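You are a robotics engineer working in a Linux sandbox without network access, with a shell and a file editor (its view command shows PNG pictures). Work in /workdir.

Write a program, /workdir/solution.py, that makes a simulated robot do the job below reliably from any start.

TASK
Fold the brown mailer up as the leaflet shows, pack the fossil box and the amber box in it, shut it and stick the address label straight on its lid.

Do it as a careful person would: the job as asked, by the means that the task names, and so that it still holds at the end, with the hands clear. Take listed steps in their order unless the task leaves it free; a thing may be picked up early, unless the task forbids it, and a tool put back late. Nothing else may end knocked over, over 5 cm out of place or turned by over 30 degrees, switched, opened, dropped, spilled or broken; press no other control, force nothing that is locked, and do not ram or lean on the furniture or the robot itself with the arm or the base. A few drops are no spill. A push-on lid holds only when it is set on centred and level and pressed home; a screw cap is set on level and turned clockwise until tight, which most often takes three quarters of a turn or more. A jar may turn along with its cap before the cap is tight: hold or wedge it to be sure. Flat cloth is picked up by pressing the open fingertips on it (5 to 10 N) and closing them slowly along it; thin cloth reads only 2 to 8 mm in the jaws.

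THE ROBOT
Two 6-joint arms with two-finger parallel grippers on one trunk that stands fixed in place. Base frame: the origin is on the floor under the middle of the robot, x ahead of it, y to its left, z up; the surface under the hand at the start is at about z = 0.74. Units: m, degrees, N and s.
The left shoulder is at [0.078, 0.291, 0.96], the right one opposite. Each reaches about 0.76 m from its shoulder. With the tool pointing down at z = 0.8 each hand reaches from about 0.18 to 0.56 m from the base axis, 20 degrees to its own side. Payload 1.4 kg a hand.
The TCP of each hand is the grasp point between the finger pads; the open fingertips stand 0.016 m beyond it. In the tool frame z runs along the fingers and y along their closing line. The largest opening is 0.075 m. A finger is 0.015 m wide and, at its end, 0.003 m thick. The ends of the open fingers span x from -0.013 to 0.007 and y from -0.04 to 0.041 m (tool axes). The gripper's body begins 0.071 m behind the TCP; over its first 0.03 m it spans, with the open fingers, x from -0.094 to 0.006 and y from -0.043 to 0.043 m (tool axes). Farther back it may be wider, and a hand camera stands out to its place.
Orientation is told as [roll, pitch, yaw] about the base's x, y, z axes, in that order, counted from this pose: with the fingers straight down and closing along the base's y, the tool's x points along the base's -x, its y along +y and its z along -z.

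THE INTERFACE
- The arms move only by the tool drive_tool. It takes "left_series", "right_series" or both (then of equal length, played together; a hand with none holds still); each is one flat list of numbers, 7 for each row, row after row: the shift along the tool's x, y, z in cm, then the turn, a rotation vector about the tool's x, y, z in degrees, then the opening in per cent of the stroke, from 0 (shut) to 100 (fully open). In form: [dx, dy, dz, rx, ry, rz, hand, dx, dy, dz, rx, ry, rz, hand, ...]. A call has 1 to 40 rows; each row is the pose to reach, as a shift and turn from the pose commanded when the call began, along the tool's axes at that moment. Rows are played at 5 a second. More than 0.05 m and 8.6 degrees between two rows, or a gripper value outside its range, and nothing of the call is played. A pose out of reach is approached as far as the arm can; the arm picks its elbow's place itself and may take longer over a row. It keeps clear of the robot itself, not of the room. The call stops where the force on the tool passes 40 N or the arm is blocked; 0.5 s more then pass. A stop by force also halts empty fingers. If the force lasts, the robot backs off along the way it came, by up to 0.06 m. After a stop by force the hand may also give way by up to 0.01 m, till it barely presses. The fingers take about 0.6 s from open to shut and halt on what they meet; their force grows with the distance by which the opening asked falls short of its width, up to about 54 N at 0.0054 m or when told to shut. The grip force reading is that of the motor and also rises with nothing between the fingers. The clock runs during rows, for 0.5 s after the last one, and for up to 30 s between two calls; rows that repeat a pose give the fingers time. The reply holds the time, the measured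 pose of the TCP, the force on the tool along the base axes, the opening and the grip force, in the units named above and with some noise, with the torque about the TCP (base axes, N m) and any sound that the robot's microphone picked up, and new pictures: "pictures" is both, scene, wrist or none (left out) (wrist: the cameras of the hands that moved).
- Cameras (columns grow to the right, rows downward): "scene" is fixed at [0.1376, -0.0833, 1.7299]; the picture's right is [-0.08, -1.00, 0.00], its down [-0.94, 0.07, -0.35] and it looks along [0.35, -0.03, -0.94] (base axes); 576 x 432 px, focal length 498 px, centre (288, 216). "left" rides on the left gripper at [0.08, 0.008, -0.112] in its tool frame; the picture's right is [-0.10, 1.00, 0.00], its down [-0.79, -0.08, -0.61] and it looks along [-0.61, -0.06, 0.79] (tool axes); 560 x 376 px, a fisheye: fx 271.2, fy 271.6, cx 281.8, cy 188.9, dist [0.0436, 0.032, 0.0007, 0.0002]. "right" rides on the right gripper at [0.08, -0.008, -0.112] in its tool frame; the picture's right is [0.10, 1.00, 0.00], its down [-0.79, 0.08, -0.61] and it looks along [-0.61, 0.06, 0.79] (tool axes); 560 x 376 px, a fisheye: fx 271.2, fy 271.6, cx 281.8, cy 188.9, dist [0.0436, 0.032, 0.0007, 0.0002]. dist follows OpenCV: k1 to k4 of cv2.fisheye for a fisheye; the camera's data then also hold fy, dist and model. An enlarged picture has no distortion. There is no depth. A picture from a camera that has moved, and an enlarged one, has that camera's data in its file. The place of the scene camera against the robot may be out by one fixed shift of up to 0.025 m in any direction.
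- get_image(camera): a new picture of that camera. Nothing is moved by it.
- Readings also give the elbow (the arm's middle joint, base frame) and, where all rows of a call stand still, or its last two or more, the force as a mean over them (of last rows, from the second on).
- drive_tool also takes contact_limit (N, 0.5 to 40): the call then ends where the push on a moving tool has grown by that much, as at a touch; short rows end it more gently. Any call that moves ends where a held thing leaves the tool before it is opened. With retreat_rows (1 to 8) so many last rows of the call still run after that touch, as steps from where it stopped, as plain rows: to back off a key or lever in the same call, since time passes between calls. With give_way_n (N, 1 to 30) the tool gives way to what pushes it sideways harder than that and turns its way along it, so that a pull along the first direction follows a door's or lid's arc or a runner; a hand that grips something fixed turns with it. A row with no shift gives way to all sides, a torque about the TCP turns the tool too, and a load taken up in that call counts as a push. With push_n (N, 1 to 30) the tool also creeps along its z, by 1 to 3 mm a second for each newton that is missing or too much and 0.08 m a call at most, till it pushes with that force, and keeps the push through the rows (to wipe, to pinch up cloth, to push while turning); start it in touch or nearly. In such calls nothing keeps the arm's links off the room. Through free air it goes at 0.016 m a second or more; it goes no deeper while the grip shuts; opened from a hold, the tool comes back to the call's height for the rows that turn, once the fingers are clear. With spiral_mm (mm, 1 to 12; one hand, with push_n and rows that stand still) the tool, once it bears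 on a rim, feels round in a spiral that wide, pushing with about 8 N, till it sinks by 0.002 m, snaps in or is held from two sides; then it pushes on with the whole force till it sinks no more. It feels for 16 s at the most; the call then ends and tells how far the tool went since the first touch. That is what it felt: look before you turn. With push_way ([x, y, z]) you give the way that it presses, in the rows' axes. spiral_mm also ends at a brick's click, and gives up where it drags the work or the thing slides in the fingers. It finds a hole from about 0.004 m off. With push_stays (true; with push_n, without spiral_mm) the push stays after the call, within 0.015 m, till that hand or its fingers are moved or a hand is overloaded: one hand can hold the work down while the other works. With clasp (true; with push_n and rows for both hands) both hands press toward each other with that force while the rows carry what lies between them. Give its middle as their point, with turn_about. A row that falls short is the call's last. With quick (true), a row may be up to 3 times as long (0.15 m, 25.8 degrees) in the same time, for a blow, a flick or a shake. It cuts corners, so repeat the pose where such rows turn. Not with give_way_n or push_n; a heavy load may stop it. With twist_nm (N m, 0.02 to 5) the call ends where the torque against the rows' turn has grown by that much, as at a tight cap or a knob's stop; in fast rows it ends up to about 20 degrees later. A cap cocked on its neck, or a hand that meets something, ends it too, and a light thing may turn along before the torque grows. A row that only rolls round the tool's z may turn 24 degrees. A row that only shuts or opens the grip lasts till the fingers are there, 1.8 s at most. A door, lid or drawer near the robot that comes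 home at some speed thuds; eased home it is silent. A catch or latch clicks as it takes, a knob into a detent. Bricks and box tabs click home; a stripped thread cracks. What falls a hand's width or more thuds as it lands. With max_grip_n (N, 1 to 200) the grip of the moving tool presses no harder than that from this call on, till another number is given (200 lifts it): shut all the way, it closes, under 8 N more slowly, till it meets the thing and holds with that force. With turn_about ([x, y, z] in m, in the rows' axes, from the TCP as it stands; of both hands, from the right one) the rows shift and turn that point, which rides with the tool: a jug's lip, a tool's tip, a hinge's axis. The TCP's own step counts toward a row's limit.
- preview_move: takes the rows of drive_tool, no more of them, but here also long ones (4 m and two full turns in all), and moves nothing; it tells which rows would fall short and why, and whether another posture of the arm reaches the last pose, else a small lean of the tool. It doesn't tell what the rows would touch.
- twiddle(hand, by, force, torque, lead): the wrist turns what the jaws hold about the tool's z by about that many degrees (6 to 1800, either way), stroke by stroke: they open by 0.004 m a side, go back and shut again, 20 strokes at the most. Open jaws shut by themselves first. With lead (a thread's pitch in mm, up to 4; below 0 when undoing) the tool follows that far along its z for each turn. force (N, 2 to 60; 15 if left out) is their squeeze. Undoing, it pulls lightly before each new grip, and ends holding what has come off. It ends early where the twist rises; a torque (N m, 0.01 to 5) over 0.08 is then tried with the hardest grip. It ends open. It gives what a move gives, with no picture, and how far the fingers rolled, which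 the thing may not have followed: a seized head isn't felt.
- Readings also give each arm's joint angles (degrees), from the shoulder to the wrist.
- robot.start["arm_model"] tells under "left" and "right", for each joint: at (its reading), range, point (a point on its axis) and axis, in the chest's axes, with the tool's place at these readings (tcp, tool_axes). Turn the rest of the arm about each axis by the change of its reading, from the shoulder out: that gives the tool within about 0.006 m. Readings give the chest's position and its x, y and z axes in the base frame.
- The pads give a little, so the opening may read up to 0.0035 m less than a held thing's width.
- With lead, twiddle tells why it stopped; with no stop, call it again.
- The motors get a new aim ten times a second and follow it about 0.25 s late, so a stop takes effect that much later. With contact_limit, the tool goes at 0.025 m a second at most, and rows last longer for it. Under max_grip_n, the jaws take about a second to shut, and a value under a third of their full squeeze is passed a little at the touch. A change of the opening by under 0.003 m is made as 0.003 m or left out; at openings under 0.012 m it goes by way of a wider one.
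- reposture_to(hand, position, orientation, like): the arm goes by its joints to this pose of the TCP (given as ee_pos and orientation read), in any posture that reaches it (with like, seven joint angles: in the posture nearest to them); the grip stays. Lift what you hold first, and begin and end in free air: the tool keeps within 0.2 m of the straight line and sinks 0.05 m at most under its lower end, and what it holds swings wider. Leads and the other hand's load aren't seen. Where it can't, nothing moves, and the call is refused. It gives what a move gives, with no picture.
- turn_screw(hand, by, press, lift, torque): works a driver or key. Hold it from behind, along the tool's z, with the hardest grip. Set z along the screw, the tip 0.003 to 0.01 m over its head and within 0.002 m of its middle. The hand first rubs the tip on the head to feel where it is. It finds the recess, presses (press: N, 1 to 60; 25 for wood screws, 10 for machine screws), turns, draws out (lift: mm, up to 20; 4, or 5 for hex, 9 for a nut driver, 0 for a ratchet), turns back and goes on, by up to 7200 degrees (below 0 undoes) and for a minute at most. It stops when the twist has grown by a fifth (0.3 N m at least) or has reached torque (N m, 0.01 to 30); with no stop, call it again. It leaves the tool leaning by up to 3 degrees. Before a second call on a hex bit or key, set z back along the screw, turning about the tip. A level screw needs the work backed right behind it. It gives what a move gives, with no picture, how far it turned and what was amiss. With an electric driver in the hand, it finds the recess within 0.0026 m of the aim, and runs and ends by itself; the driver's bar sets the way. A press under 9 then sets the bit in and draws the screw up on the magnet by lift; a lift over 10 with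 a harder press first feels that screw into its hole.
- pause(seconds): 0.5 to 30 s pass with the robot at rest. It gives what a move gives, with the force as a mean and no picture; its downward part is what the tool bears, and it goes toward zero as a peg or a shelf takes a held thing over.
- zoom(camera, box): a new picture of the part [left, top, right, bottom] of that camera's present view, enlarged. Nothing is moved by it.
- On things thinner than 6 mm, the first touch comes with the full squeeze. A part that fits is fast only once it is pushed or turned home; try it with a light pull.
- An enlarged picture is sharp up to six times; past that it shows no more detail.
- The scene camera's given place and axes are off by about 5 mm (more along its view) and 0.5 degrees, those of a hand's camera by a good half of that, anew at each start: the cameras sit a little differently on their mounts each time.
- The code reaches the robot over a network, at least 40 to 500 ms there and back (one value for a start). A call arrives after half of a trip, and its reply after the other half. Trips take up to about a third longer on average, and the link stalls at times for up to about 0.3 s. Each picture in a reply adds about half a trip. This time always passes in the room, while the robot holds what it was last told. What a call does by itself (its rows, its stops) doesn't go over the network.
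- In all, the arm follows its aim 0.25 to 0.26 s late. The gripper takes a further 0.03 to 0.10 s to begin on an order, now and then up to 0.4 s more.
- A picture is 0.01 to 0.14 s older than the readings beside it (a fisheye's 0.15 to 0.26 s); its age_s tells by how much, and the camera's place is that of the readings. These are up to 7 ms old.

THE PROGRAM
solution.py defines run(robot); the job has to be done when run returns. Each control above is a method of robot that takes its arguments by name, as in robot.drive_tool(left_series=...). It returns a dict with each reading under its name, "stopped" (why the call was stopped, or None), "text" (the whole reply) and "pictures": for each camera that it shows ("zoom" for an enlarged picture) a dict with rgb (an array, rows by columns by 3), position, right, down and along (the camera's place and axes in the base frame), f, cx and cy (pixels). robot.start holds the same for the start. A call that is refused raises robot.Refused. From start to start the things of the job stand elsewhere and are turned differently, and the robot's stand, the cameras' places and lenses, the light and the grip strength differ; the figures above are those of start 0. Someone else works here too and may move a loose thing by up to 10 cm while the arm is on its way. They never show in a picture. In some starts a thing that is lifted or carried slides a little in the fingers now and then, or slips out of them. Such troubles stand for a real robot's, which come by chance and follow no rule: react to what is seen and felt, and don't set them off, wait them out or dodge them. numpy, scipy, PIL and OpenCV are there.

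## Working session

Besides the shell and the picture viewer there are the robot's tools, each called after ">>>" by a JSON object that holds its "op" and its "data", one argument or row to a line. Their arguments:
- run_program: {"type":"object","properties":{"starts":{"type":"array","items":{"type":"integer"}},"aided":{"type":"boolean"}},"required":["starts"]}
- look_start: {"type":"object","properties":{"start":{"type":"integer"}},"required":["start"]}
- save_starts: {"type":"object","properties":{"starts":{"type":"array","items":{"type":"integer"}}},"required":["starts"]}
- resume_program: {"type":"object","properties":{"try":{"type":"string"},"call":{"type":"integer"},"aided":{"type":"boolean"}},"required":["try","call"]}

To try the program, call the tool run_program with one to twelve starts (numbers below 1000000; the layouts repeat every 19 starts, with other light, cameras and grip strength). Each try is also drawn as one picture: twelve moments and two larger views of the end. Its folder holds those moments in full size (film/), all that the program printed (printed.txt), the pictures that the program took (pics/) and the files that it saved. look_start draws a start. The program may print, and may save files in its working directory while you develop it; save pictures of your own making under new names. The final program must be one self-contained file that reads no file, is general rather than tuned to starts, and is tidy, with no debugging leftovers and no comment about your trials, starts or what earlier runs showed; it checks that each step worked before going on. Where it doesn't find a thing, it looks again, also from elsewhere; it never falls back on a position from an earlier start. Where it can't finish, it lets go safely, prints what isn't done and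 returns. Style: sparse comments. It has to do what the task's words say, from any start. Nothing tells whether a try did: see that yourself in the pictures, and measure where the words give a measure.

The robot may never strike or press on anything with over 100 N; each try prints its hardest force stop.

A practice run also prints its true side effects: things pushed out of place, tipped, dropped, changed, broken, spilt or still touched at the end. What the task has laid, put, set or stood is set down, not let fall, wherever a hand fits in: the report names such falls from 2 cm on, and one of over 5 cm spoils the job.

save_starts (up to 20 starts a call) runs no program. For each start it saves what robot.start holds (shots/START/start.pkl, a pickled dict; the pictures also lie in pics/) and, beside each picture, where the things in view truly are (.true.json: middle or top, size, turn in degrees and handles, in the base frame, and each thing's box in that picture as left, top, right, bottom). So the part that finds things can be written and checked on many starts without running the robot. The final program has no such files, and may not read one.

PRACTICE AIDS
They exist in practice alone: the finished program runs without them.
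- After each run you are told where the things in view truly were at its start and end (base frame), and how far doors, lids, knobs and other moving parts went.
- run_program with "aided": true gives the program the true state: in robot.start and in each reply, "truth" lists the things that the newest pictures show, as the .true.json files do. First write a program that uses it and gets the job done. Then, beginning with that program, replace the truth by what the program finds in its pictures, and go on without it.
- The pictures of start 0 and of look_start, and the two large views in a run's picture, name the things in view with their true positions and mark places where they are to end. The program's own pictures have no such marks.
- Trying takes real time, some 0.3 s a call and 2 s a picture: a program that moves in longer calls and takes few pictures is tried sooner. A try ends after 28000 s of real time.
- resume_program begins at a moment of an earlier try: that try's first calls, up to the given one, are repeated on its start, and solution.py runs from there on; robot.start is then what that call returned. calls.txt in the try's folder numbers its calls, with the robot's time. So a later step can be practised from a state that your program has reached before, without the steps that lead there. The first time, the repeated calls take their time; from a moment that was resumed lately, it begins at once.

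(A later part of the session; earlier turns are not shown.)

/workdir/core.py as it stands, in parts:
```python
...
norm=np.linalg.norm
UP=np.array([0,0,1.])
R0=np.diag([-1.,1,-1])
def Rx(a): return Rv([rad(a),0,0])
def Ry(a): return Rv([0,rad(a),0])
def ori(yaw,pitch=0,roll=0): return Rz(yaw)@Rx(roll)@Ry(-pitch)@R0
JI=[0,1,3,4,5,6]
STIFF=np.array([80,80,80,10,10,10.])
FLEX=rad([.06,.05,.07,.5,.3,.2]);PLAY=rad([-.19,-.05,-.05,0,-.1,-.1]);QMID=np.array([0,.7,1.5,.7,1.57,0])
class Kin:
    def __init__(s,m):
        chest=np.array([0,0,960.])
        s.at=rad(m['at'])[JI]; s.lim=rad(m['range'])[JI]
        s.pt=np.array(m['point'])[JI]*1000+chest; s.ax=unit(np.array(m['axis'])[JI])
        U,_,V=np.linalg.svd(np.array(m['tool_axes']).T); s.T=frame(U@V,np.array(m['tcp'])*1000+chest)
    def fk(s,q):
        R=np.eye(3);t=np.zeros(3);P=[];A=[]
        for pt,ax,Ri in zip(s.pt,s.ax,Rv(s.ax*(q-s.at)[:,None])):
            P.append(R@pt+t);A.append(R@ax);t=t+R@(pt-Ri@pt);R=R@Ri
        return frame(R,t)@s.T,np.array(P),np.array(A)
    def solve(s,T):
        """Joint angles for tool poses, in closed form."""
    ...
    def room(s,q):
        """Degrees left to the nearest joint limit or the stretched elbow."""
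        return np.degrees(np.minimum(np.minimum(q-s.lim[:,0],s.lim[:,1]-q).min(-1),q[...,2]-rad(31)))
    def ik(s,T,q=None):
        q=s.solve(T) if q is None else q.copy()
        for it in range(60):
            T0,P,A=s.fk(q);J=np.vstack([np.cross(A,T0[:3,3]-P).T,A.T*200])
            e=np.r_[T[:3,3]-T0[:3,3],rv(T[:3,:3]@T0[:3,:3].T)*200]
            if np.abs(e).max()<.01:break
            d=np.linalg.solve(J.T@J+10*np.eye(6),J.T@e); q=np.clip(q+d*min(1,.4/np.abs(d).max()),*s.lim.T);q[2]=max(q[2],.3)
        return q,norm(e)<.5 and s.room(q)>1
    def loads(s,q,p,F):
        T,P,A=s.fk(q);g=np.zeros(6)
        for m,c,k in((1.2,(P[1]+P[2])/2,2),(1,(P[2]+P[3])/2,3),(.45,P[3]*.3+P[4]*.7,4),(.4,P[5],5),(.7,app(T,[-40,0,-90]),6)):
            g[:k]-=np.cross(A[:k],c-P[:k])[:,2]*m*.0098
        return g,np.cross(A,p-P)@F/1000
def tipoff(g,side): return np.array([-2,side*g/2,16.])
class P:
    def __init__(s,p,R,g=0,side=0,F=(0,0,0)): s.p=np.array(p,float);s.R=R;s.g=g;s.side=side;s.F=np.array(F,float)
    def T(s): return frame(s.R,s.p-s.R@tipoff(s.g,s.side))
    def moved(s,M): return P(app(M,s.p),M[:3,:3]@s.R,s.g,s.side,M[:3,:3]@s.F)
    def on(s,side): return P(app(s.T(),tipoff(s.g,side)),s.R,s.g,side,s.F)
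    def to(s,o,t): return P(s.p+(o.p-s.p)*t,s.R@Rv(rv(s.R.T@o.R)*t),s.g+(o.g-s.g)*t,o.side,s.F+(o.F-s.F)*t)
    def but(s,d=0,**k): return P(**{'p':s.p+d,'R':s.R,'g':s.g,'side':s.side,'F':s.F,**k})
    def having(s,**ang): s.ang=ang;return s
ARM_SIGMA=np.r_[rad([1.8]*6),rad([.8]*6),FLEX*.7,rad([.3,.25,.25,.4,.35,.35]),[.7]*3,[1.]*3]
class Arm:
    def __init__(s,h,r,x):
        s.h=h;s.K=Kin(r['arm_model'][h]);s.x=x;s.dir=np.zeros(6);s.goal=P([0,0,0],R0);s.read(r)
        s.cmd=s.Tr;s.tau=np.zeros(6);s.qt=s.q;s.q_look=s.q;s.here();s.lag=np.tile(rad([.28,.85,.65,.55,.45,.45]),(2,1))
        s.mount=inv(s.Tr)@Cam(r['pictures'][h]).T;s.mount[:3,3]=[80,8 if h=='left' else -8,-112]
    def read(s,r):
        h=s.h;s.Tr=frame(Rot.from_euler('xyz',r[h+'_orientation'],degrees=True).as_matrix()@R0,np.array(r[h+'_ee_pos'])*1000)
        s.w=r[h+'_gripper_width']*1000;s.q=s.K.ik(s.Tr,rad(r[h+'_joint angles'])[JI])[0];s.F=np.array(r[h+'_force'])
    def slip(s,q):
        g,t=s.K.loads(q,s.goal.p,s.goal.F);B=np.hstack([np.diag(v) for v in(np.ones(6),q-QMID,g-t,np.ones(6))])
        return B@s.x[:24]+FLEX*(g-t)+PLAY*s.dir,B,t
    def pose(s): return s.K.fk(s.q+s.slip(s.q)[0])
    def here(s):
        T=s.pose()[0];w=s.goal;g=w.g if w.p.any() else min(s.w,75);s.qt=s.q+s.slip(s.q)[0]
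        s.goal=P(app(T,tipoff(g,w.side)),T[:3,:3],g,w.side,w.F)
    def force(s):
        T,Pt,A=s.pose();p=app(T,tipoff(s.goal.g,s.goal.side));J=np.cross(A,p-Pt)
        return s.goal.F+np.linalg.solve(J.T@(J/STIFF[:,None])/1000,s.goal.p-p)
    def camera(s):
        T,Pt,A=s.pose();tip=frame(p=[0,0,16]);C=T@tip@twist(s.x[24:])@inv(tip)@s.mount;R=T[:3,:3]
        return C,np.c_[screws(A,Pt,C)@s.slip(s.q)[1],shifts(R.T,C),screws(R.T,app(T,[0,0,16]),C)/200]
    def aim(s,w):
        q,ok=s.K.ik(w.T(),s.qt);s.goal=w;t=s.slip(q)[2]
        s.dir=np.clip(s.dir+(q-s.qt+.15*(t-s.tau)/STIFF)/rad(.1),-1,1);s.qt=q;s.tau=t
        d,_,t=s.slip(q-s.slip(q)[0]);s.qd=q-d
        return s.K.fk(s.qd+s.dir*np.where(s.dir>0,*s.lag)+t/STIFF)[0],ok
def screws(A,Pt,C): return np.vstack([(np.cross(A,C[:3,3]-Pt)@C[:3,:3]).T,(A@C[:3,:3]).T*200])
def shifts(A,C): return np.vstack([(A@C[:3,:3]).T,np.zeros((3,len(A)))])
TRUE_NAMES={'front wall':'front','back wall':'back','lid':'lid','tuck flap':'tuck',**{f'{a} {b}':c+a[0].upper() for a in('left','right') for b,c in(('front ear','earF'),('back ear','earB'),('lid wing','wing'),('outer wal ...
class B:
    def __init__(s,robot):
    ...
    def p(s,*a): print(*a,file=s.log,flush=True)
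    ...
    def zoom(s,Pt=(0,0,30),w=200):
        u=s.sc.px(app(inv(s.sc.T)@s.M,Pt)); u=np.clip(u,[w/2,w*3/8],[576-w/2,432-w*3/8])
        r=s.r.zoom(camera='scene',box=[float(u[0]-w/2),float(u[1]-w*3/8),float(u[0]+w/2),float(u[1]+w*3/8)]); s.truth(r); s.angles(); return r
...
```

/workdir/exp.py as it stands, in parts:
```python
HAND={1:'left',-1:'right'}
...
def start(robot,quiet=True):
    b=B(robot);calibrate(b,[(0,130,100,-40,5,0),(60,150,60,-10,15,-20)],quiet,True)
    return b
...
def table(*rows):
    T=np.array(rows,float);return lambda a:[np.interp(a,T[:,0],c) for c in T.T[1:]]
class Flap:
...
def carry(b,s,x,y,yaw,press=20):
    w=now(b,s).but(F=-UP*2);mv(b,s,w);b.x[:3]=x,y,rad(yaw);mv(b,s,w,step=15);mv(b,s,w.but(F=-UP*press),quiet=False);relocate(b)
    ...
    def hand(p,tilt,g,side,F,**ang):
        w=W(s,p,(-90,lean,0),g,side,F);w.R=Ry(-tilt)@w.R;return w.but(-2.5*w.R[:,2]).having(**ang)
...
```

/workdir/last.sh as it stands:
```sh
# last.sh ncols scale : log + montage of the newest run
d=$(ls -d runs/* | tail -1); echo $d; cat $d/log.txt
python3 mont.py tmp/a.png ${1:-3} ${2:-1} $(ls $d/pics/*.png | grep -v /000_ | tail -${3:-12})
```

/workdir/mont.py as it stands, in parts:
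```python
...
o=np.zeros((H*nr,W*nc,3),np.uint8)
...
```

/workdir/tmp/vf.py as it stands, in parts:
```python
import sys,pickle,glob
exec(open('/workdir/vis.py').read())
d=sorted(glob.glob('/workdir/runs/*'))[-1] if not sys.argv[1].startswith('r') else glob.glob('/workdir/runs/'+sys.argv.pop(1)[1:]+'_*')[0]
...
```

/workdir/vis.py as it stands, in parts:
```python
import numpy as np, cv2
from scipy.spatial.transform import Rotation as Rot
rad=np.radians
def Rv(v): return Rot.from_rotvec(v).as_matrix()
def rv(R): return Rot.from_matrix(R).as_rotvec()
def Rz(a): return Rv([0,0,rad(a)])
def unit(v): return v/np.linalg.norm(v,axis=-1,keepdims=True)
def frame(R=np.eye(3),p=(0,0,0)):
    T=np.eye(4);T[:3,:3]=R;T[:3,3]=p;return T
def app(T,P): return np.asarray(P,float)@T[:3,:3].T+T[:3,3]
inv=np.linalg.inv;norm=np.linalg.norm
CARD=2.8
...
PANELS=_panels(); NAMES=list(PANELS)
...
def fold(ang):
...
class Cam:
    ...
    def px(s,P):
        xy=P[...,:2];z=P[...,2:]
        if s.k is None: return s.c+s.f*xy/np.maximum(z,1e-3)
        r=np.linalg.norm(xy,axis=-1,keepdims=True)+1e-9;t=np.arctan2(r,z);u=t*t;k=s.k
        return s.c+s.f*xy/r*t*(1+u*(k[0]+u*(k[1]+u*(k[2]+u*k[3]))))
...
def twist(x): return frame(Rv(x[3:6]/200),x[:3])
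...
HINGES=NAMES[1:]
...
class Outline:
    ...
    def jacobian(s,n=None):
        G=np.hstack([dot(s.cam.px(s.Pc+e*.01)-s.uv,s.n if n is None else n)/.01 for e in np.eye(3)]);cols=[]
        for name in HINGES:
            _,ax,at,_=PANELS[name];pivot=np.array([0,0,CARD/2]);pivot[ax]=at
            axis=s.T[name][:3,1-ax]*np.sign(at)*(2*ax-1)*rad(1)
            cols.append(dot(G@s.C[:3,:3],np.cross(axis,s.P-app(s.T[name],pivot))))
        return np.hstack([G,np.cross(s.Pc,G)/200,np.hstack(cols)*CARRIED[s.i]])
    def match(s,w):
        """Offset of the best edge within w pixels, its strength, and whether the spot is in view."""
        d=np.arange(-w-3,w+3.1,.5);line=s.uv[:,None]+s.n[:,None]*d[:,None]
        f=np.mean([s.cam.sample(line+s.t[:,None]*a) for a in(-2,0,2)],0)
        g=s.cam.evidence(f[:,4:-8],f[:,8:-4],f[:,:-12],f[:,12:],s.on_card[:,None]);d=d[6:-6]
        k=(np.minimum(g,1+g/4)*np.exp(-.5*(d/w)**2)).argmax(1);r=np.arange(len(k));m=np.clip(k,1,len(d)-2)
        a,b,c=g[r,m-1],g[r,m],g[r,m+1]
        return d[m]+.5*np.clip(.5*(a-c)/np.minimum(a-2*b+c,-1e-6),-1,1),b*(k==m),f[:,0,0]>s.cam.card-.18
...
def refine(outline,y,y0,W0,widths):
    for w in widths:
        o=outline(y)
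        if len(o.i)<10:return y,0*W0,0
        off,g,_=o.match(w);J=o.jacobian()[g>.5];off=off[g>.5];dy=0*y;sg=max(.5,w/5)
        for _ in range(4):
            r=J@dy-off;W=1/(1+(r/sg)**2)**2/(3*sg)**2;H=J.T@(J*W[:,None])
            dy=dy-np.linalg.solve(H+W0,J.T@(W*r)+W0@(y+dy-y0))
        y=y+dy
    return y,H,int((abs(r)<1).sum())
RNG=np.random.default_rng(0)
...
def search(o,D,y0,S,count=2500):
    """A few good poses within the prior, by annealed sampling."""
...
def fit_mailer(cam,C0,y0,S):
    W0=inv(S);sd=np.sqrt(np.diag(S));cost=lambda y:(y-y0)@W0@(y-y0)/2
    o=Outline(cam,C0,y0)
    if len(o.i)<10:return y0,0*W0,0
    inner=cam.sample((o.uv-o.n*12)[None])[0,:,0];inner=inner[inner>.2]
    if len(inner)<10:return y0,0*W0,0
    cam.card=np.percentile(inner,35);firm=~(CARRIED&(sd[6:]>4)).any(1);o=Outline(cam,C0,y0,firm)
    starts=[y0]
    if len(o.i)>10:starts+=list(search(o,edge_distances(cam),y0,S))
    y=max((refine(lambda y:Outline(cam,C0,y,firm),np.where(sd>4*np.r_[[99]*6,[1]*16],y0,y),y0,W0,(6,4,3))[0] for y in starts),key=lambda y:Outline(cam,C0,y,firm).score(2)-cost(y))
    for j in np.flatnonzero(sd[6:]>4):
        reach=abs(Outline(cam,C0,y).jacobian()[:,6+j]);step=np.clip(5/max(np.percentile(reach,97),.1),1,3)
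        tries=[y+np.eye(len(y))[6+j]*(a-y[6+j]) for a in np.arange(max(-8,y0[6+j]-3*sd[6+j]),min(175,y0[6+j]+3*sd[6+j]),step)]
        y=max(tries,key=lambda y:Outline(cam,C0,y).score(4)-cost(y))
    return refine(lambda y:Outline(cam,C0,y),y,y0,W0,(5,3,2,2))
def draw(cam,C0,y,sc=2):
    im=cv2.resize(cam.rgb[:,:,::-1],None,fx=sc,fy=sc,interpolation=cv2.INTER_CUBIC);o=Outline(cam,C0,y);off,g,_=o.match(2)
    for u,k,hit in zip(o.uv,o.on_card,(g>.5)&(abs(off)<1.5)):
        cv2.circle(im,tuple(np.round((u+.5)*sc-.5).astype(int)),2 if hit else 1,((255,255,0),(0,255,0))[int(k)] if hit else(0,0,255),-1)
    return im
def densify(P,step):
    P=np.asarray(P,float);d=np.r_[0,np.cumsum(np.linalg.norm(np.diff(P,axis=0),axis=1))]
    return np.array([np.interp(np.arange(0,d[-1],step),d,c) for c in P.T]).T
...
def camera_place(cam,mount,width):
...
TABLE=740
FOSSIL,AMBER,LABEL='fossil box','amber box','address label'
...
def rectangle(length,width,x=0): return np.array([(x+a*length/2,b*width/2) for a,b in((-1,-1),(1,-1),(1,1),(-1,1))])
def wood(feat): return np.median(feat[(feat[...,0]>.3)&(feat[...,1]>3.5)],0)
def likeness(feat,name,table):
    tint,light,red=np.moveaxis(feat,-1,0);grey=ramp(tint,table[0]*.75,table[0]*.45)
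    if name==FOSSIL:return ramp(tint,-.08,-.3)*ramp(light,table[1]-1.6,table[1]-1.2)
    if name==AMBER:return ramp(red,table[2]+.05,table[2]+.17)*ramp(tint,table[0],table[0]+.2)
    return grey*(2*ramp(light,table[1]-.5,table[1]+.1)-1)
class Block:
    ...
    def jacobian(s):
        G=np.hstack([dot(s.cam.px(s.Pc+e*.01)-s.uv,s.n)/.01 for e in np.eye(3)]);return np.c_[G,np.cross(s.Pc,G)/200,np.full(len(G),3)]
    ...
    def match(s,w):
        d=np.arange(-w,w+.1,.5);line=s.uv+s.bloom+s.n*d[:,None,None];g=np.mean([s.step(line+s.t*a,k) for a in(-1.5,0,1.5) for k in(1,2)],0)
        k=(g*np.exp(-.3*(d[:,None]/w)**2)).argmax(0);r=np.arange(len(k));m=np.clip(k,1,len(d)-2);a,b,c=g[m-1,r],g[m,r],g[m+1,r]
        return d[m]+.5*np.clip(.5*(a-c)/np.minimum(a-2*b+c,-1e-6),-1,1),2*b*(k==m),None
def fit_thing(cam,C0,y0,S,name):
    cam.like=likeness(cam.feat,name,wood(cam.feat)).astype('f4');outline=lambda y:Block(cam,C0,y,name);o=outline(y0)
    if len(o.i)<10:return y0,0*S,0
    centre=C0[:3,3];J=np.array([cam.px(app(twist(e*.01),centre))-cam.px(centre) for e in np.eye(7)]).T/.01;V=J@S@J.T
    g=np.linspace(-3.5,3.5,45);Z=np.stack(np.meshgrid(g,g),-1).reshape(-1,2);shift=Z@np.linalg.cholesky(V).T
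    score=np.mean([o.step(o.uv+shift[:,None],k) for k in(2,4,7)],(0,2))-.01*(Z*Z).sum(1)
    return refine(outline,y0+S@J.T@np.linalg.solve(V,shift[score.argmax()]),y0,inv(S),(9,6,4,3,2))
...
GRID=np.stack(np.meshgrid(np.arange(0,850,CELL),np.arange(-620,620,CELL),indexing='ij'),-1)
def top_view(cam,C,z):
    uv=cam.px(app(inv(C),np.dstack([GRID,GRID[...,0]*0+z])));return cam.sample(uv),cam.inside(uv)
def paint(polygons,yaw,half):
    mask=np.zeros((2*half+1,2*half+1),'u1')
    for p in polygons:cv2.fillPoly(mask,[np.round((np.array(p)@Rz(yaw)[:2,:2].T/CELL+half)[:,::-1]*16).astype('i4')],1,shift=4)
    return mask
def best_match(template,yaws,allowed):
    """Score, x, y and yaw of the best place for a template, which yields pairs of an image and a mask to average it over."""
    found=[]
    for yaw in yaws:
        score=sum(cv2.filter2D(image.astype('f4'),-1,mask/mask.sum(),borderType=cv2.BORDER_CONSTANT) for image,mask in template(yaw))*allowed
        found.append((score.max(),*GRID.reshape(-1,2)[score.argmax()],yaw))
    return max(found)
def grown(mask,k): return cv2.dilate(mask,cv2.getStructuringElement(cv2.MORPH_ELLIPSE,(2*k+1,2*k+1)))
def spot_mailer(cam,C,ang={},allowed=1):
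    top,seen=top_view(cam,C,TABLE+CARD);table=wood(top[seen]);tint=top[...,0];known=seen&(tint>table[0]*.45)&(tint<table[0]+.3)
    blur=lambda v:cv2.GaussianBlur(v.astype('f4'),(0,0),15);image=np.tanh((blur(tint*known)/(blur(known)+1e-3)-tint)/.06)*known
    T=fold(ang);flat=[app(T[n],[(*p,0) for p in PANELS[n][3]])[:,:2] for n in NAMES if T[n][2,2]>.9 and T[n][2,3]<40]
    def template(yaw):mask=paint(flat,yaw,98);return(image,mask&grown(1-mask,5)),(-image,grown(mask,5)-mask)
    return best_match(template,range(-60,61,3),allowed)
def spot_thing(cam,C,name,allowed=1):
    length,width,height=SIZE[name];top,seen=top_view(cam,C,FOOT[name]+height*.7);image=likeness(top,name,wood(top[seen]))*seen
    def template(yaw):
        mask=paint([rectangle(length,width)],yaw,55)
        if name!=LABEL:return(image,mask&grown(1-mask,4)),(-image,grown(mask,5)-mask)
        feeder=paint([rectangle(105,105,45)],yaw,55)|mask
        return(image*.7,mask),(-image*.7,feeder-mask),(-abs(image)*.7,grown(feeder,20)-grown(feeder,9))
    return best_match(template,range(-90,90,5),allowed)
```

```bash
cd /workdir; mkdir -p old; cp core.py exp.py dev.py dry.py vis.py old/; mv lib?.py kin.py last.sh exp.py dry.py old/ 2>/dev/null
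python3 - <<'E'
old=open('/workdir/old/core.py').read()
kin=old[old.index('class Kin:'):old.index('def tipoff')]
new='''LEFT,RIGHT=1,-1;HAND={LEFT:'left',RIGHT:'right'}
DOWN=np.diag([-1.,1,-1]);JI=[0,1,3,4,5,6]
STIFF=np.array([80,80,80,10,10,10.])
FLEX=rad([.06,.05,.07,.5,.3,.2]);PLAY=rad([-.19,-.05,-.05,0,-.1,-.1]);QMID=np.array([0,.7,1.5,.7,1.57,0])
ARM_SIGMA=np.r_[rad([1.8]*6),rad([.8]*6),FLEX*.7,rad([.3,.25,.25,.4,.35,.35]),[.7]*3,[1.]*3]
SCENE,CREASES,THING,STATES=slice(3,9),slice(69,85),85,88;ARM={LEFT:9,RIGHT:39}
class Trouble(Exception):
    """A move or a look went wrong."""
'''+kin+'''def tipoff(g,side): return np.array([-2,side*g/2,16.])
class P:
    """A fingertip's place (side 0: between both), the tool's rotation, the opening, and the force to press with."""
    def __init__(s,p,R,g=0,side=0,F=(0,0,0)): s.p=np.array(p,float);s.R=R;s.g=g;s.side=side;s.F=np.array(F,float)
    def T(s): return frame(s.R,s.p-s.R@tipoff(s.g,s.side))
    def moved(s,M): return P(app(M,s.p),M[:3,:3]@s.R,s.g,s.side,M[:3,:3]@s.F)
    def on(s,side): return s.but(p=app(s.T(),tipoff(s.g,side)),side=side)
    def at(s,T): return s.but(p=app(T,tipoff(s.g,s.side)),R=T[:3,:3])
    def to(s,o,t): return P(s.p+(o.p-s.p)*t,s.R@Rv(rv(s.R.T@o.R)*t),s.g+(o.g-s.g)*t,o.side,s.F+(o.F-s.F)*t)
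    def but(s,d=0,**k): return P(**{**vars(s),'p':s.p+d,**k})
    def slack(s): return s.but(F=(0,0,0))
def W(h,p,o,g=0,side=0,F=(0,0,0)):
    """A pose of the left hand with o = yaw, pitch and roll, mirrored for the right one."""
    m=np.array([1,h,1]);return P(m*p,Rz(h*o[0])@Rx(h*o[2])@Ry(-o[1])@DOWN,g,h*side,m*F)
def screws(A,Pt,C): return np.vstack([(np.cross(A,C[:3,3]-Pt)@C[:3,:3]).T,(A@C[:3,:3]).T*200])
def shifts(A,C): return np.vstack([(A@C[:3,:3]).T,np.zeros((3,len(A)))])
class Arm:
    """One soft arm: where its tool truly is, and what to command for a wanted pose and force."""
    def __init__(s,h,start,x):
        s.name=HAND[h];s.K=Kin(start['arm_model'][s.name]);s.x=x;s.dir=np.zeros(6);s.tau=np.zeros(6);s.read(start)
        s.goal=P([0,0,0],DOWN,min(s.w,75));s.cmd=s.Tr;s.here();s.lag=np.tile(rad([.28,.85,.65,.55,.45,.45]),(2,1))
        s.mount=inv(s.Tr)@Cam(start['pictures'][s.name]).T;s.mount[:3,3]=80,8*h,-112
    def read(s,r):
        s.Tr=frame(Rot.from_euler('xyz',r[s.name+'_orientation'],degrees=True).as_matrix()@DOWN,np.array(r[s.name+'_ee_pos'])*1000)
        s.w=r[s.name+'_gripper_width']*1000;s.q=s.K.ik(s.Tr,rad(r[s.name+'_joint angles'])[JI])[0]
    def slip(s,q):
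        """True minus read joint angles, their derivative by the calibration, and the torques of the wanted force."""
        g,t=s.K.loads(q,s.goal.p,s.goal.F);B=np.hstack([np.diag(v) for v in(np.ones(6),q-QMID,g-t,np.ones(6))])
        return B@s.x[:24]+FLEX*(g-t)+PLAY*s.dir,B,t
    def pose(s): return s.K.fk(s.q+s.slip(s.q)[0])
    def here(s): s.qt=s.q+s.slip(s.q)[0];s.goal=s.goal.at(s.pose()[0])
    def force(s):
        T,Pt,A=s.pose();p=s.goal.at(T).p;J=np.cross(A,p-Pt)
        return s.goal.F+np.linalg.solve(J.T@(J/STIFF[:,None])/1000,s.goal.p-p)
    def camera(s):
        T,Pt,A=s.pose();tip=frame(p=[0,0,16]);C=T@tip@twist(s.x[24:])@inv(tip)@s.mount;R=T[:3,:3]
        return C,np.c_[screws(A,Pt,C)@s.slip(s.q)[1],shifts(R.T,C),screws(R.T,app(T,[0,0,16]),C)/200]
    def aim(s,w):
        q,ok=s.K.ik(w.T(),s.qt);s.goal=w;t=s.slip(q)[2]
        if not ok:raise Trouble(f'a pose is out of the {s.name} arm\\'s reach')
        s.dir=np.clip(s.dir+(q-s.qt+.15*(t-s.tau)/STIFF)/rad(.1),-1,1);s.qt=q;s.tau=t
        d,_,t=s.slip(q-s.slip(q)[0]);s.qd=q-d
        return s.K.fk(s.qd+s.dir*np.where(s.dir>0,*s.lag)+t/STIFF)[0]
def named(h,**ang): return {(k if k in PANELS else k+'LR'[h<0]):a for k,a in ang.items()}
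def listed(path): return path if isinstance(path,list) else[path]
class Rig:
    """The robot, with one Kalman filter for the mailer, its creases, the thing in view, the scene camera and both arms' errors."""
    def __init__(s,robot):
        s.r=robot;s.x=np.zeros(STATES);s.P=np.diag(np.r_[1,1,1,[14]*3,[1.7]*3,ARM_SIGMA,ARM_SIGMA,[.3]*16,1,1,1]**2)
        s.A={h:Arm(h,robot.start,s.x[k:k+30]) for h,k in ARM.items()};s.eye=Cam(robot.start['pictures']['scene'])
        s.fixed=set();s.holding={};s.clicks=0;s.obstacles=[];s.edge=0
    @property
    def M(s): return frame(Rv(UP*s.x[2]),[*s.x[:2],TABLE])
    @property
    def ang(s): return dict(zip(HINGES,s.x[CREASES]))
    def angle(s,h,name): return s.ang[name if name in PANELS else name+'LR'[h<0]]
    def place(s,thing): return frame(Rv(UP*s.x[THING+2]),[*s.x[THING:THING+2],FOOT[thing]]) if thing else s.M
    def scene(s): return s.eye.T@twist(s.x[SCENE])
    def now(s,h): return s.A[h].goal.moved(inv(s.M))
    def tip(s,h): a=s.A[h];return app(inv(s.M)@a.pose()[0],tipoff(a.w,a.goal.side))
    def force(s,h): return s.M[:3,:3].T@s.A[h].force()
    def wait(s,seconds): s.r.pause(seconds=seconds)
    def assume(s,k,values,sd):
        k=k+np.arange(len(values));s.x[k]=values;s.P[k]=0;s.P[:,k]=0;s.P[k,k]=np.square(sd)
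    def expect(s,sd,h=LEFT,**ang):
        for name,a in named(h,**ang).items():s.assume(CREASES.start+HINGES.index(name),[a],sd)
    def fix(s,h=LEFT,**ang): s.expect(.05,h,**ang);s.fixed=s.fixed|set(named(h,**ang))
    def doubt(s,mm): s.P[:3,:3]+=np.diag([mm,mm,mm/100])**2
    def fit(s,cam,C,Jc,loose,thing):
        """Fits the mailer or a thing to a picture and updates the filter; returns the share of its outline that was found."""
        O=s.place(thing);k=THING if thing else 0;n=7 if thing else 22;J=np.zeros((n,STATES));y0=np.zeros(n);extra=np.r_[[25.]*6,np.zeros(n-6)]
        J[:6]=Jc;J[:6,k:k+2]=shifts(np.eye(3)[:2],C);J[:6,k+2:k+3]=screws(UP[None],O[:3,3],C)
        if not thing:
            free=np.array([name not in s.fixed for name in HINGES]);J[6:,CREASES]=np.eye(16);y0[6:]=s.x[CREASES];extra[6:]=2*free-.2;s.P[CREASES,CREASES]+=np.diag(free*.3)
        spread=lambda:J@s.P@J.T+np.eye(n)*.25;S=spread()+np.diag(extra)
        y,H,hits,share=fit_thing(cam,inv(C)@O,y0,S,thing) if thing else fit_mailer(cam,inv(C)@O,y0,S)
        if hits<15 or share<.15:return 0
        pull=(H+inv(S))@(y-y0)
        for i in range(8):
            S=spread();dy=np.linalg.solve(H+inv(S),pull)
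            if dy[:6]@inv(S[:6,:6])@dy[:6]<9:break
            s.P+=np.diag(loose**2)*1.6**i
        G=s.P@J.T@inv(S);s.x+=G@dy;s.P-=G@(S-inv(H+inv(S)))@G.T;s.P=(s.P+s.P.T)/2
        return share
    def picture(s,camera): return Cam(s.r.get_image(camera=camera)['pictures'][camera])
    def look(s,h,thing=None):
        k=ARM[h];C,Ja=s.A[h].camera();J=np.zeros((6,STATES));J[:,k:k+30]=-Ja;loose=np.zeros(STATES);loose[k:k+30]=ARM_SIGMA*np.repeat([.05,.1,.2,.7,.3],6)
        return s.fit(s.picture(HAND[h]),C,J,loose,thing)
    def survey(s,thing=None):
        half=np.array([4,3])*(16.25 if thing else 32.5);middle=app(inv(s.scene())@s.place(thing),(0,0,0) if thing else(40,0,30))
        u=np.clip(s.eye.px(middle),half,s.eye.rgb.shape[1::-1]-half);cam=Cam(s.r.zoom(camera='scene',box=np.r_[u-half,u+half].tolist())['pictures']['zoom'])
        C=s.scene()@inv(s.eye.T)@cam.T;J=np.zeros((6,STATES));loose=np.zeros(STATES);k=THING if thing else 0;loose[k:k+3]=1.5,1.5,rad(.7);axes=s.eye.T[:3,:3].T
        J[:,SCENE]=-np.hstack([shifts(axes,C),screws(axes,s.eye.T[:3,3],C)/200]);return s.fit(cam,C,J,loose,thing)
    def check_mount(s,h):
        a=s.A[h];place,error,score=camera_place(Cam(s.r.zoom(camera=a.name,box=[175,70,390,285])['pictures']['zoom']),a.mount,a.w)
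        if error<1.5 and score>.4:a.mount[:3,3]=place
    def play(s,rows,**options):
        """Drives rows of (commanded pose, wanted pose) for each hand."""
        while all(rows.values()):
            series={HAND[h]+'_series':[float(v) for T,w in R[:40] for D in[inv(s.A[h].cmd)@T] for v in(*D[:3,3]/10,*np.degrees(rv(D[:3,:3])),np.clip(w.g/.75,0,100))] for h,R in rows.items()}
            reply=s.r.drive_tool(**series,**options);text=reply['text'];s.clicks+=''.join(re.findall('heard:.*',text)).count('click')
            for a in s.A.values():a.read(reply)
            for h,R in rows.items():
                a=s.A[h];a.cmd,a.goal=R[:40][-1];rows[h]=R[40:]
                if reply['stopped'] or f'{a.name} hand out of reach' in text:a.cmd=a.Tr;a.goal=a.goal.slack();a.here()
                if 'left the tool' in text:
                    k=int(re.search(r'row (\\d+)',text)[1])-1;D=inv(a.Tr)@R[k][0]
                    rows[h]=[(a.Tr@frame(Rv(rv(D[:3,:3])*t),D[:3,3]*t),R[k][1]) for t in(1/3,2/3)]+R[k:]
            if 'left the tool' not in text and(reply['stopped'] or 'out of reach' in text):raise Trouble(reply['stopped'] or 'a hand could not get to its pose')
    def go(s,paths,step=30,hold=0,free=0,**options):
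        """Moves hands through poses in the mailer's frame; free > 0 says that they end in the air, to learn the joints' lag."""
        paths={h:[w.moved(s.M) for w in listed(path)] for h,path in paths.items()};legs=list(zip(*paths.values()));rows={h:[] for h in paths}
        for k,leg in enumerate(legs):
            pairs=[((rows[h][-1] if k else s.A[h].goal).on(w.side),w) for h,w in zip(paths,leg)]
            n=int(np.ceil(max(max(1,norm(w.p-v.p)/step,np.degrees(norm(rv(v.R.T@w.R)))/5.5,norm(w.F-v.F)/2.5,norm(w.T()[:3,3]-v.T()[:3,3])/32) for v,w in pairs)))
            last=k==len(legs)-1;times=np.r_[1:n,[n-.35,n-.1] if last and step>10 else[],[n]*(1+hold*last)]/n
            for h,(v,w) in zip(paths,pairs):rows[h]+=[v.to(w,t) for t in times]
        for h in paths:
            a=s.A[h];k=ARM[h]+18+np.arange(6);keep=np.exp(-norm(a.K.solve(rows[h][-1].T())-a.qt)/.6)
            s.x[k]*=keep;s.P[k]*=keep;s.P[:,k]*=keep;s.P[k,k]+=ARM_SIGMA[18:24]**2*(1-keep**2)
        try:
            plans={h:copy(s.A[h]) for h in paths};rows={h:[(plans[h].aim(w),w) for w in R] for h,R in rows.items()}
            for h,plan in plans.items():a=s.A[h];a.dir,a.qt,a.qd,a.tau=plan.dir,plan.qt,plan.qd,plan.tau
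            s.play(rows,**options)
        except(Trouble,s.r.Refused) as error:
            for h in paths:s.holding.pop(h,None);s.A[h].qt=s.A[h].K.solve(s.A[h].goal.T())
            raise Trouble(str(error)) from None
        for h in paths:
            a=s.A[h];a.lag+=np.array([a.dir==1,a.dir==-1])*(a.qd-a.q)*a.dir*free
    def move(s,h,path,**options): s.go({h:path},**options)
    def arc(s,h,path):
        """Leads up to a path from above, along a line that is straight in the joints."""
        K=s.A[h].K;path=listed(path);start=s.now(h).slack();up,over=(w.but(UP*max(130-w.p[2],5)) for w in(start,path[0]))
        q0,q1=(K.solve(w.moved(s.M).T()) for w in(up,over));s.holding.pop(h,None)
        return [start.but(UP*4),up]+[over.at(inv(s.M)@K.fk(q0+(q1-q0)*t)[0]) for t in np.arange(1,6)/6]+[over]+path
    def swing(s,h,path,**options): s.go({h:s.arc(h,path)},**options)
    def aside(s,*hands):
        out={h:W(h,(200,560,950),(30,15,0),40).moved(inv(s.M)) for h in hands or HAND}
        paths={h:s.arc(h,w) for h,w in out.items() if norm(s.now(h).p-w.p)>20}
        if paths:s.go(paths)
class Rehearsal(Rig):
    """Notes the poses that steps would go through, and moves nothing."""
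    def __init__(s,b):
        vars(s).update(vars(b),x=b.x.copy(),P=b.P.copy(),A={h:copy(a) for h,a in b.A.items()},holding=dict(b.holding))
        s.poses={h:[b.now(h)]*(h in b.holding) for h in HAND}
    def go(s,paths,**options):
        for h,path in paths.items():s.poses[h]+=listed(path);s.A[h].goal=s.poses[h][-1].moved(s.M)
    def arc(s,h,path): s.holding.pop(h,None);path=listed(path);return [path[0].but(UP*max(130-path[0].p[2],5))]+path
    def tip(s,h): return s.now(h).p
    def force(s,h): return s.now(h).F
    def look(s,*_): return 1
    survey=wait=aside=look
def ring(x,y,z): return densify([(*p,z) for p in((x[0],y[0]),(x[1],y[0]),(x[1],y[1]),(x[0],y[1]),(x[0],y[0]))],22)
HULL=np.vstack([ring((-94,6),(-43,43),z) for z in(-55,-101)]+[ring((-80,-8),(-36,36),z) for z in(-135,-170)]+[ring((72,98),(-22,22),z) for z in(-100,-128)]+[[(x,y,z) for x,z in((-95,-40),(-60,-28),(4,-25)) for y in(-25,25)]])
def block(O,x,y,z): return inv(O@frame(p=np.mean([x,y,z],1))),np.ptp([x,y,z],axis=1)/2
TRUNK=[block(np.eye(4),(-300,175),(-600,600),(0,860))]+[block(np.eye(4),(-300,190),(h*200,h*400),(0,930)) for h in HAND]
def gap(points,blocks):
    beyond=[abs(app(O,points))-half for O,half in blocks];return np.min([norm(np.maximum(v,0),axis=-1)+np.minimum(v.max(-1),0) for v in beyond],(0,-1))
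def ease(b,h,path,blocks=()):
    """How comfortably a hand takes these poses: the least of its clearance and three times its joints' room, 36 at most."""
    K=b.A[h].K;T=np.array([w.moved(b.M).T() for w in path]);points=np.vstack([app(t,HULL) for t in T])
    return min(3*K.room(K.solve(T)).min(),gap(points,[*TRUNK,*blocks]),points[:,2].min()-TABLE,36)
def comfort(b,steps,places):
    """The ease of some steps at each of these places of the mailer, counting what stands around it."""
    trial=Rehearsal(b)
    for step in steps:step(trial)
    M=np.array([frame(Rv(UP*yaw),[x,y,TABLE]) for x,y,yaw in places]);carry=lambda points,M:points@M[:,:3,:3].transpose(0,2,1)+M[:,None,:3,3]
    T=fold(b.ang);rim=np.vstack([app(T[n],densify([(*p,0) for p in PANELS[n][3]],20)) for n in NAMES]);cloud=[rim]
    worst=np.minimum(places[:,0]-b.edge-70,36)
    for h,poses in trial.poses.items():
        if poses:K=b.A[h].K;worst=np.minimum(worst,3*K.room(K.solve(M[:,None]@np.array([w.T() for w in poses]))).min(1))
        cloud+=[app(w.T(),HULL) for w in poses]+[[w.on(side).p for side in HAND] for w in poses]
    cloud=np.vstack(cloud);cloud=cloud[np.unique(np.round(cloud/12),axis=0,return_index=True)[1]];cloud=cloud[(cloud[:,2]<210)&(norm(cloud[:,:2],axis=1)>110)]
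    for i in np.array_split(np.flatnonzero(worst>-20),20):
        worst[i]=np.min([worst[i],gap(carry(cloud[len(cloud)*0:],M[i]),b.obstacles)+12,gap(carry(cloud[cloud[:,2]>20],M[i]),TRUNK)],0) if len(i) else[]
    return np.maximum(worst,-30)
def best_place(b,steps,later=()):
    """The worth of the best place of the mailer for some steps, and that place."""
    here=b.x[:3];places=np.array([here]+list(product(range(270,460,12),range(-120,141,20),rad(range(-36,37,6)))));way=norm((places-here)*[1,1,120],axis=1)
    worth=np.minimum(comfort(b,steps,places),27)-way/40-3*(way>0);top=np.argsort(-worth)[:150]
    if later:worth[top]+=.4*np.minimum(comfort(b,later,places[top]),24)
    k=top[worth[top].argmax()];return worth[k],places[k]
'''
new=new.replace("cloud[len(cloud)*0:]","cloud")
open('/workdir/core.py','w').write(new)
s=open('/workdir/vis.py').read()
s=s.replace("import numpy as np, cv2\n","import re\nfrom copy import copy\nfrom itertools import product\nimport cv2\nimport numpy as np\n")
s=s.replace("def Rz(a): return Rv([0,0,rad(a)])","def Rx(a): return Rv([rad(a),0,0])\ndef Ry(a): return Rv([0,rad(a),0])\ndef Rz(a): return Rv([0,0,rad(a)])\nUP=np.array([0,0,1.])")
s=s.replace("return y,0*W0,0","return y,0*W0,0,0").replace("return y0,0*W0,0","return y0,0*W0,0,0").replace("return y0,0*S,0","return y0,0*S,0,0")
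s=s.replace("off,g,_=o.match(w);J=o.jacobian()[g>.5]","off,g,seen=o.match(w);J=o.jacobian()[g>.5]").replace("return y,H,int((abs(r)<1).sum())","hits=(abs(r)<1).sum();return y,H,hits,hits/max(np.sum(seen),1)")
s=s.replace("2*b*(k==m),None","2*b*(k==m),k>=0")
a=s.index("def draw(cam");b=s.index("def densify");open('/workdir/tmp/draw.py','w').write(s[a:b]);s=s[:a]+s[b:]
a=s.index("def spot_mailer");b=s.index("def spot_thing")
s=s[:a]+'''def spot_mailer(cam,C,ang,near):
    top,seen=top_view(cam,C,TABLE);table=wood(top[seen]);tint=top[...,0];known=seen&(tint>table[0]*.45)&(tint<table[0]+.3)
    blur=lambda v:cv2.GaussianBlur(v.astype('f4'),(0,0),15);image=np.tanh((blur(tint*known)/(blur(known)+1e-3)-tint)/.06)*known
    T=fold(ang);panels=[app(T[n],[(*p,CARD) for p in PANELS[n][3]]) for n in NAMES];eye=C[:3,3]-[*near,TABLE]
    def template(yaw):
        e=eye@Rz(yaw);mask=paint([(e+(p-e)*e[2]/(e[2]-p[:,2:]))[:,:2] for p in panels],yaw,100)
        return(image,mask&grown(1-mask,5)),(-image,grown(mask,5)-mask)
    return best_match(template,range(-60,61,3),norm(GRID-near,axis=-1)<260)
def spot_board(cam,C):
    top,seen=top_view(cam,C,TABLE);grey=abs(likeness(top,LABEL,wood(top[seen])))**.3*seen
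    def template(yaw):
        board=paint([rectangle(40,400,20)],yaw,85);return(grey,board),(-grey,paint([rectangle(70,470,5)],yaw,85)&(1-board))
    return best_match(template,range(-30,31,3),(GRID[...,0]>450)&(abs(GRID[...,1])<250))
def spot_edge(cam,C):
    top,seen=top_view(cam,C,TABLE);bare=(top[...,0]>wood(top[seen])[0]*.5)&seen
    return GRID[(bare[:,abs(GRID[0,:,1])<200].mean(1)>.6).argmax(),0,0]
'''+s[b:]
open('/workdir/vis.py','w').write(s)
E
grep -n "old/\|dry.py\|exp.py" tmp/vf.py tmp/rf.py tmp/ve.py; cat tmp/vf.py tmp/rf.py; grep -h mount runs/0[0-4]*/log.txt | sort | uniq | head -20
```

```text
import sys,pickle,glob
exec(open('/workdir/vis.py').read())
d=sorted(glob.glob('/workdir/runs/*'))[-1] if not sys.argv[1].startswith('r') else glob.glob('/workdir/runs/'+sys.argv.pop(1)[1:]+'_*')[0]
nc,sc=int(sys.argv[1]),float(sys.argv[2]);ims=[]
for n in sys.argv[3:]:
    raw,C0,y0,S,y,t=pickle.load(open(f'{d}/fit_{int(n):03d}.pkl','rb'));c=Cam(raw)
    o=Outline(c,C0,y0);inner=c.sample((o.uv-o.n*12)[None])[0,:,0];c.card=np.percentile(inner[inner>.2],35)
    im=cv2.resize(draw(c,C0,y),None,fx=sc/2,fy=sc/2,interpolation=cv2.INTER_AREA);cv2.putText(im,n,(3,14),0,.5,(0,255,255),1);ims.append(im)
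H=max(i.shape[0] for i in ims);W=max(i.shape[1] for i in ims);o=np.zeros((H*-(-len(ims)//nc),W*nc,3),np.uint8)
for k,im in enumerate(ims): o[k//nc*H:k//nc*H+im.shape[0],k%nc*W:k%nc*W+im.shape[1]]=im
cv2.imwrite('/workdir/tmp/a.png',o)
import sys,pickle,glob,time
exec(open('/workdir/vis.py').read());np.set_printoptions(precision=1,suppress=True,linewidth=200)
d=glob.glob('/workdir/runs/'+sys.argv[1]+'_*')[0];nc,sc,inf=int(sys.argv[2]),float(sys.argv[3]),float(sys.argv[4]);ims=[]
for n in sys.argv[5:]:
    raw,C0,y0,S,y,t=pickle.load(open(f'{d}/fit_{int(n):03d}.pkl','rb'));c=Cam(raw)
    S2=S+np.diag([inf**2]*6+[2]*16);t0=time.time()
    y,H,k=fit_mailer(c,C0,y0,S2)
    tipc=np.array([0,0,0.]);print(n,k,'sd',np.sqrt(np.diag(S))[:6],'y',y[:6],y[6:8],'tip shift',(inv(C0)@inv(twist(y))@[0,20,145,1]-inv(C0)@[0,20,145,1])[:3],round(time.time()-t0,2),round(Outline(c,C0,y).score(2)))
    im=cv2.resize(draw(c,C0,y),None,fx=sc/2,fy=sc/2,interpolation=cv2.INTER_AREA);cv2.putText(im,n,(3,14),0,.5,(0,255,255),1);ims.append(im)
H=max(i.shape[0] for i in ims);W=max(i.shape[1] for i in ims);o=np.zeros((H*-(-len(ims)//nc),W*nc,3),np.uint8)
for k,im in enumerate(ims): o[k//nc*H:k//nc*H+im.shape[0],k%nc*W:k%nc*W+im.shape[1]]=im
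cv2.imwrite('/workdir/tmp/a.png',o)
mount left [  76.4    8.3 -110.2] 0.0 0.44838047
mount left [  76.4    8.3 -110.2] 0.0 0.4509361
mount left [  76.4    8.3 -110.2] 0.0 0.45138243
mount left [  76.4    8.3 -110.2] 0.0 0.4547722
mount left [  76.4    8.3 -110.2] 0.0 0.45943138
mount left [  76.4    8.3 -110.2] 0.0 0.46064207
mount left [  76.4    8.3 -110.2] 0.0 0.461005
mount left [  76.4    8.3 -110.2] 0.0 0.4650603
mount left [  76.4    8.3 -110.2] 0.0 0.4684786
mount left [-3.4 -0.5  1.9] 0.15 0.5721956
mount left [-3.4 -0.7  1. ] 0.2275740127496455
mount left [-3.5 -0.6  1.9] 0.12 0.5772149
mount left [-3.5 -0.6  1.9] 0.17 0.57385635
mount left [-5.7 -0.2  4.3] 0.06553435579240663
mount left [-5.8  0.2  3.8] 0.1 0.5567493
mount left [-6.1  0.1  3.7] 0.06 0.5486052
mount right [  74.    -7.7 -106.6] 0.29 0.42556223
mount right [  74.    -7.7 -106.6] 0.29 0.42569056
mount right [  74.    -7.7 -106.6] 0.29 0.4257443
mount right [  74.    -7.7 -106.6] 0.29 0.4259606
```

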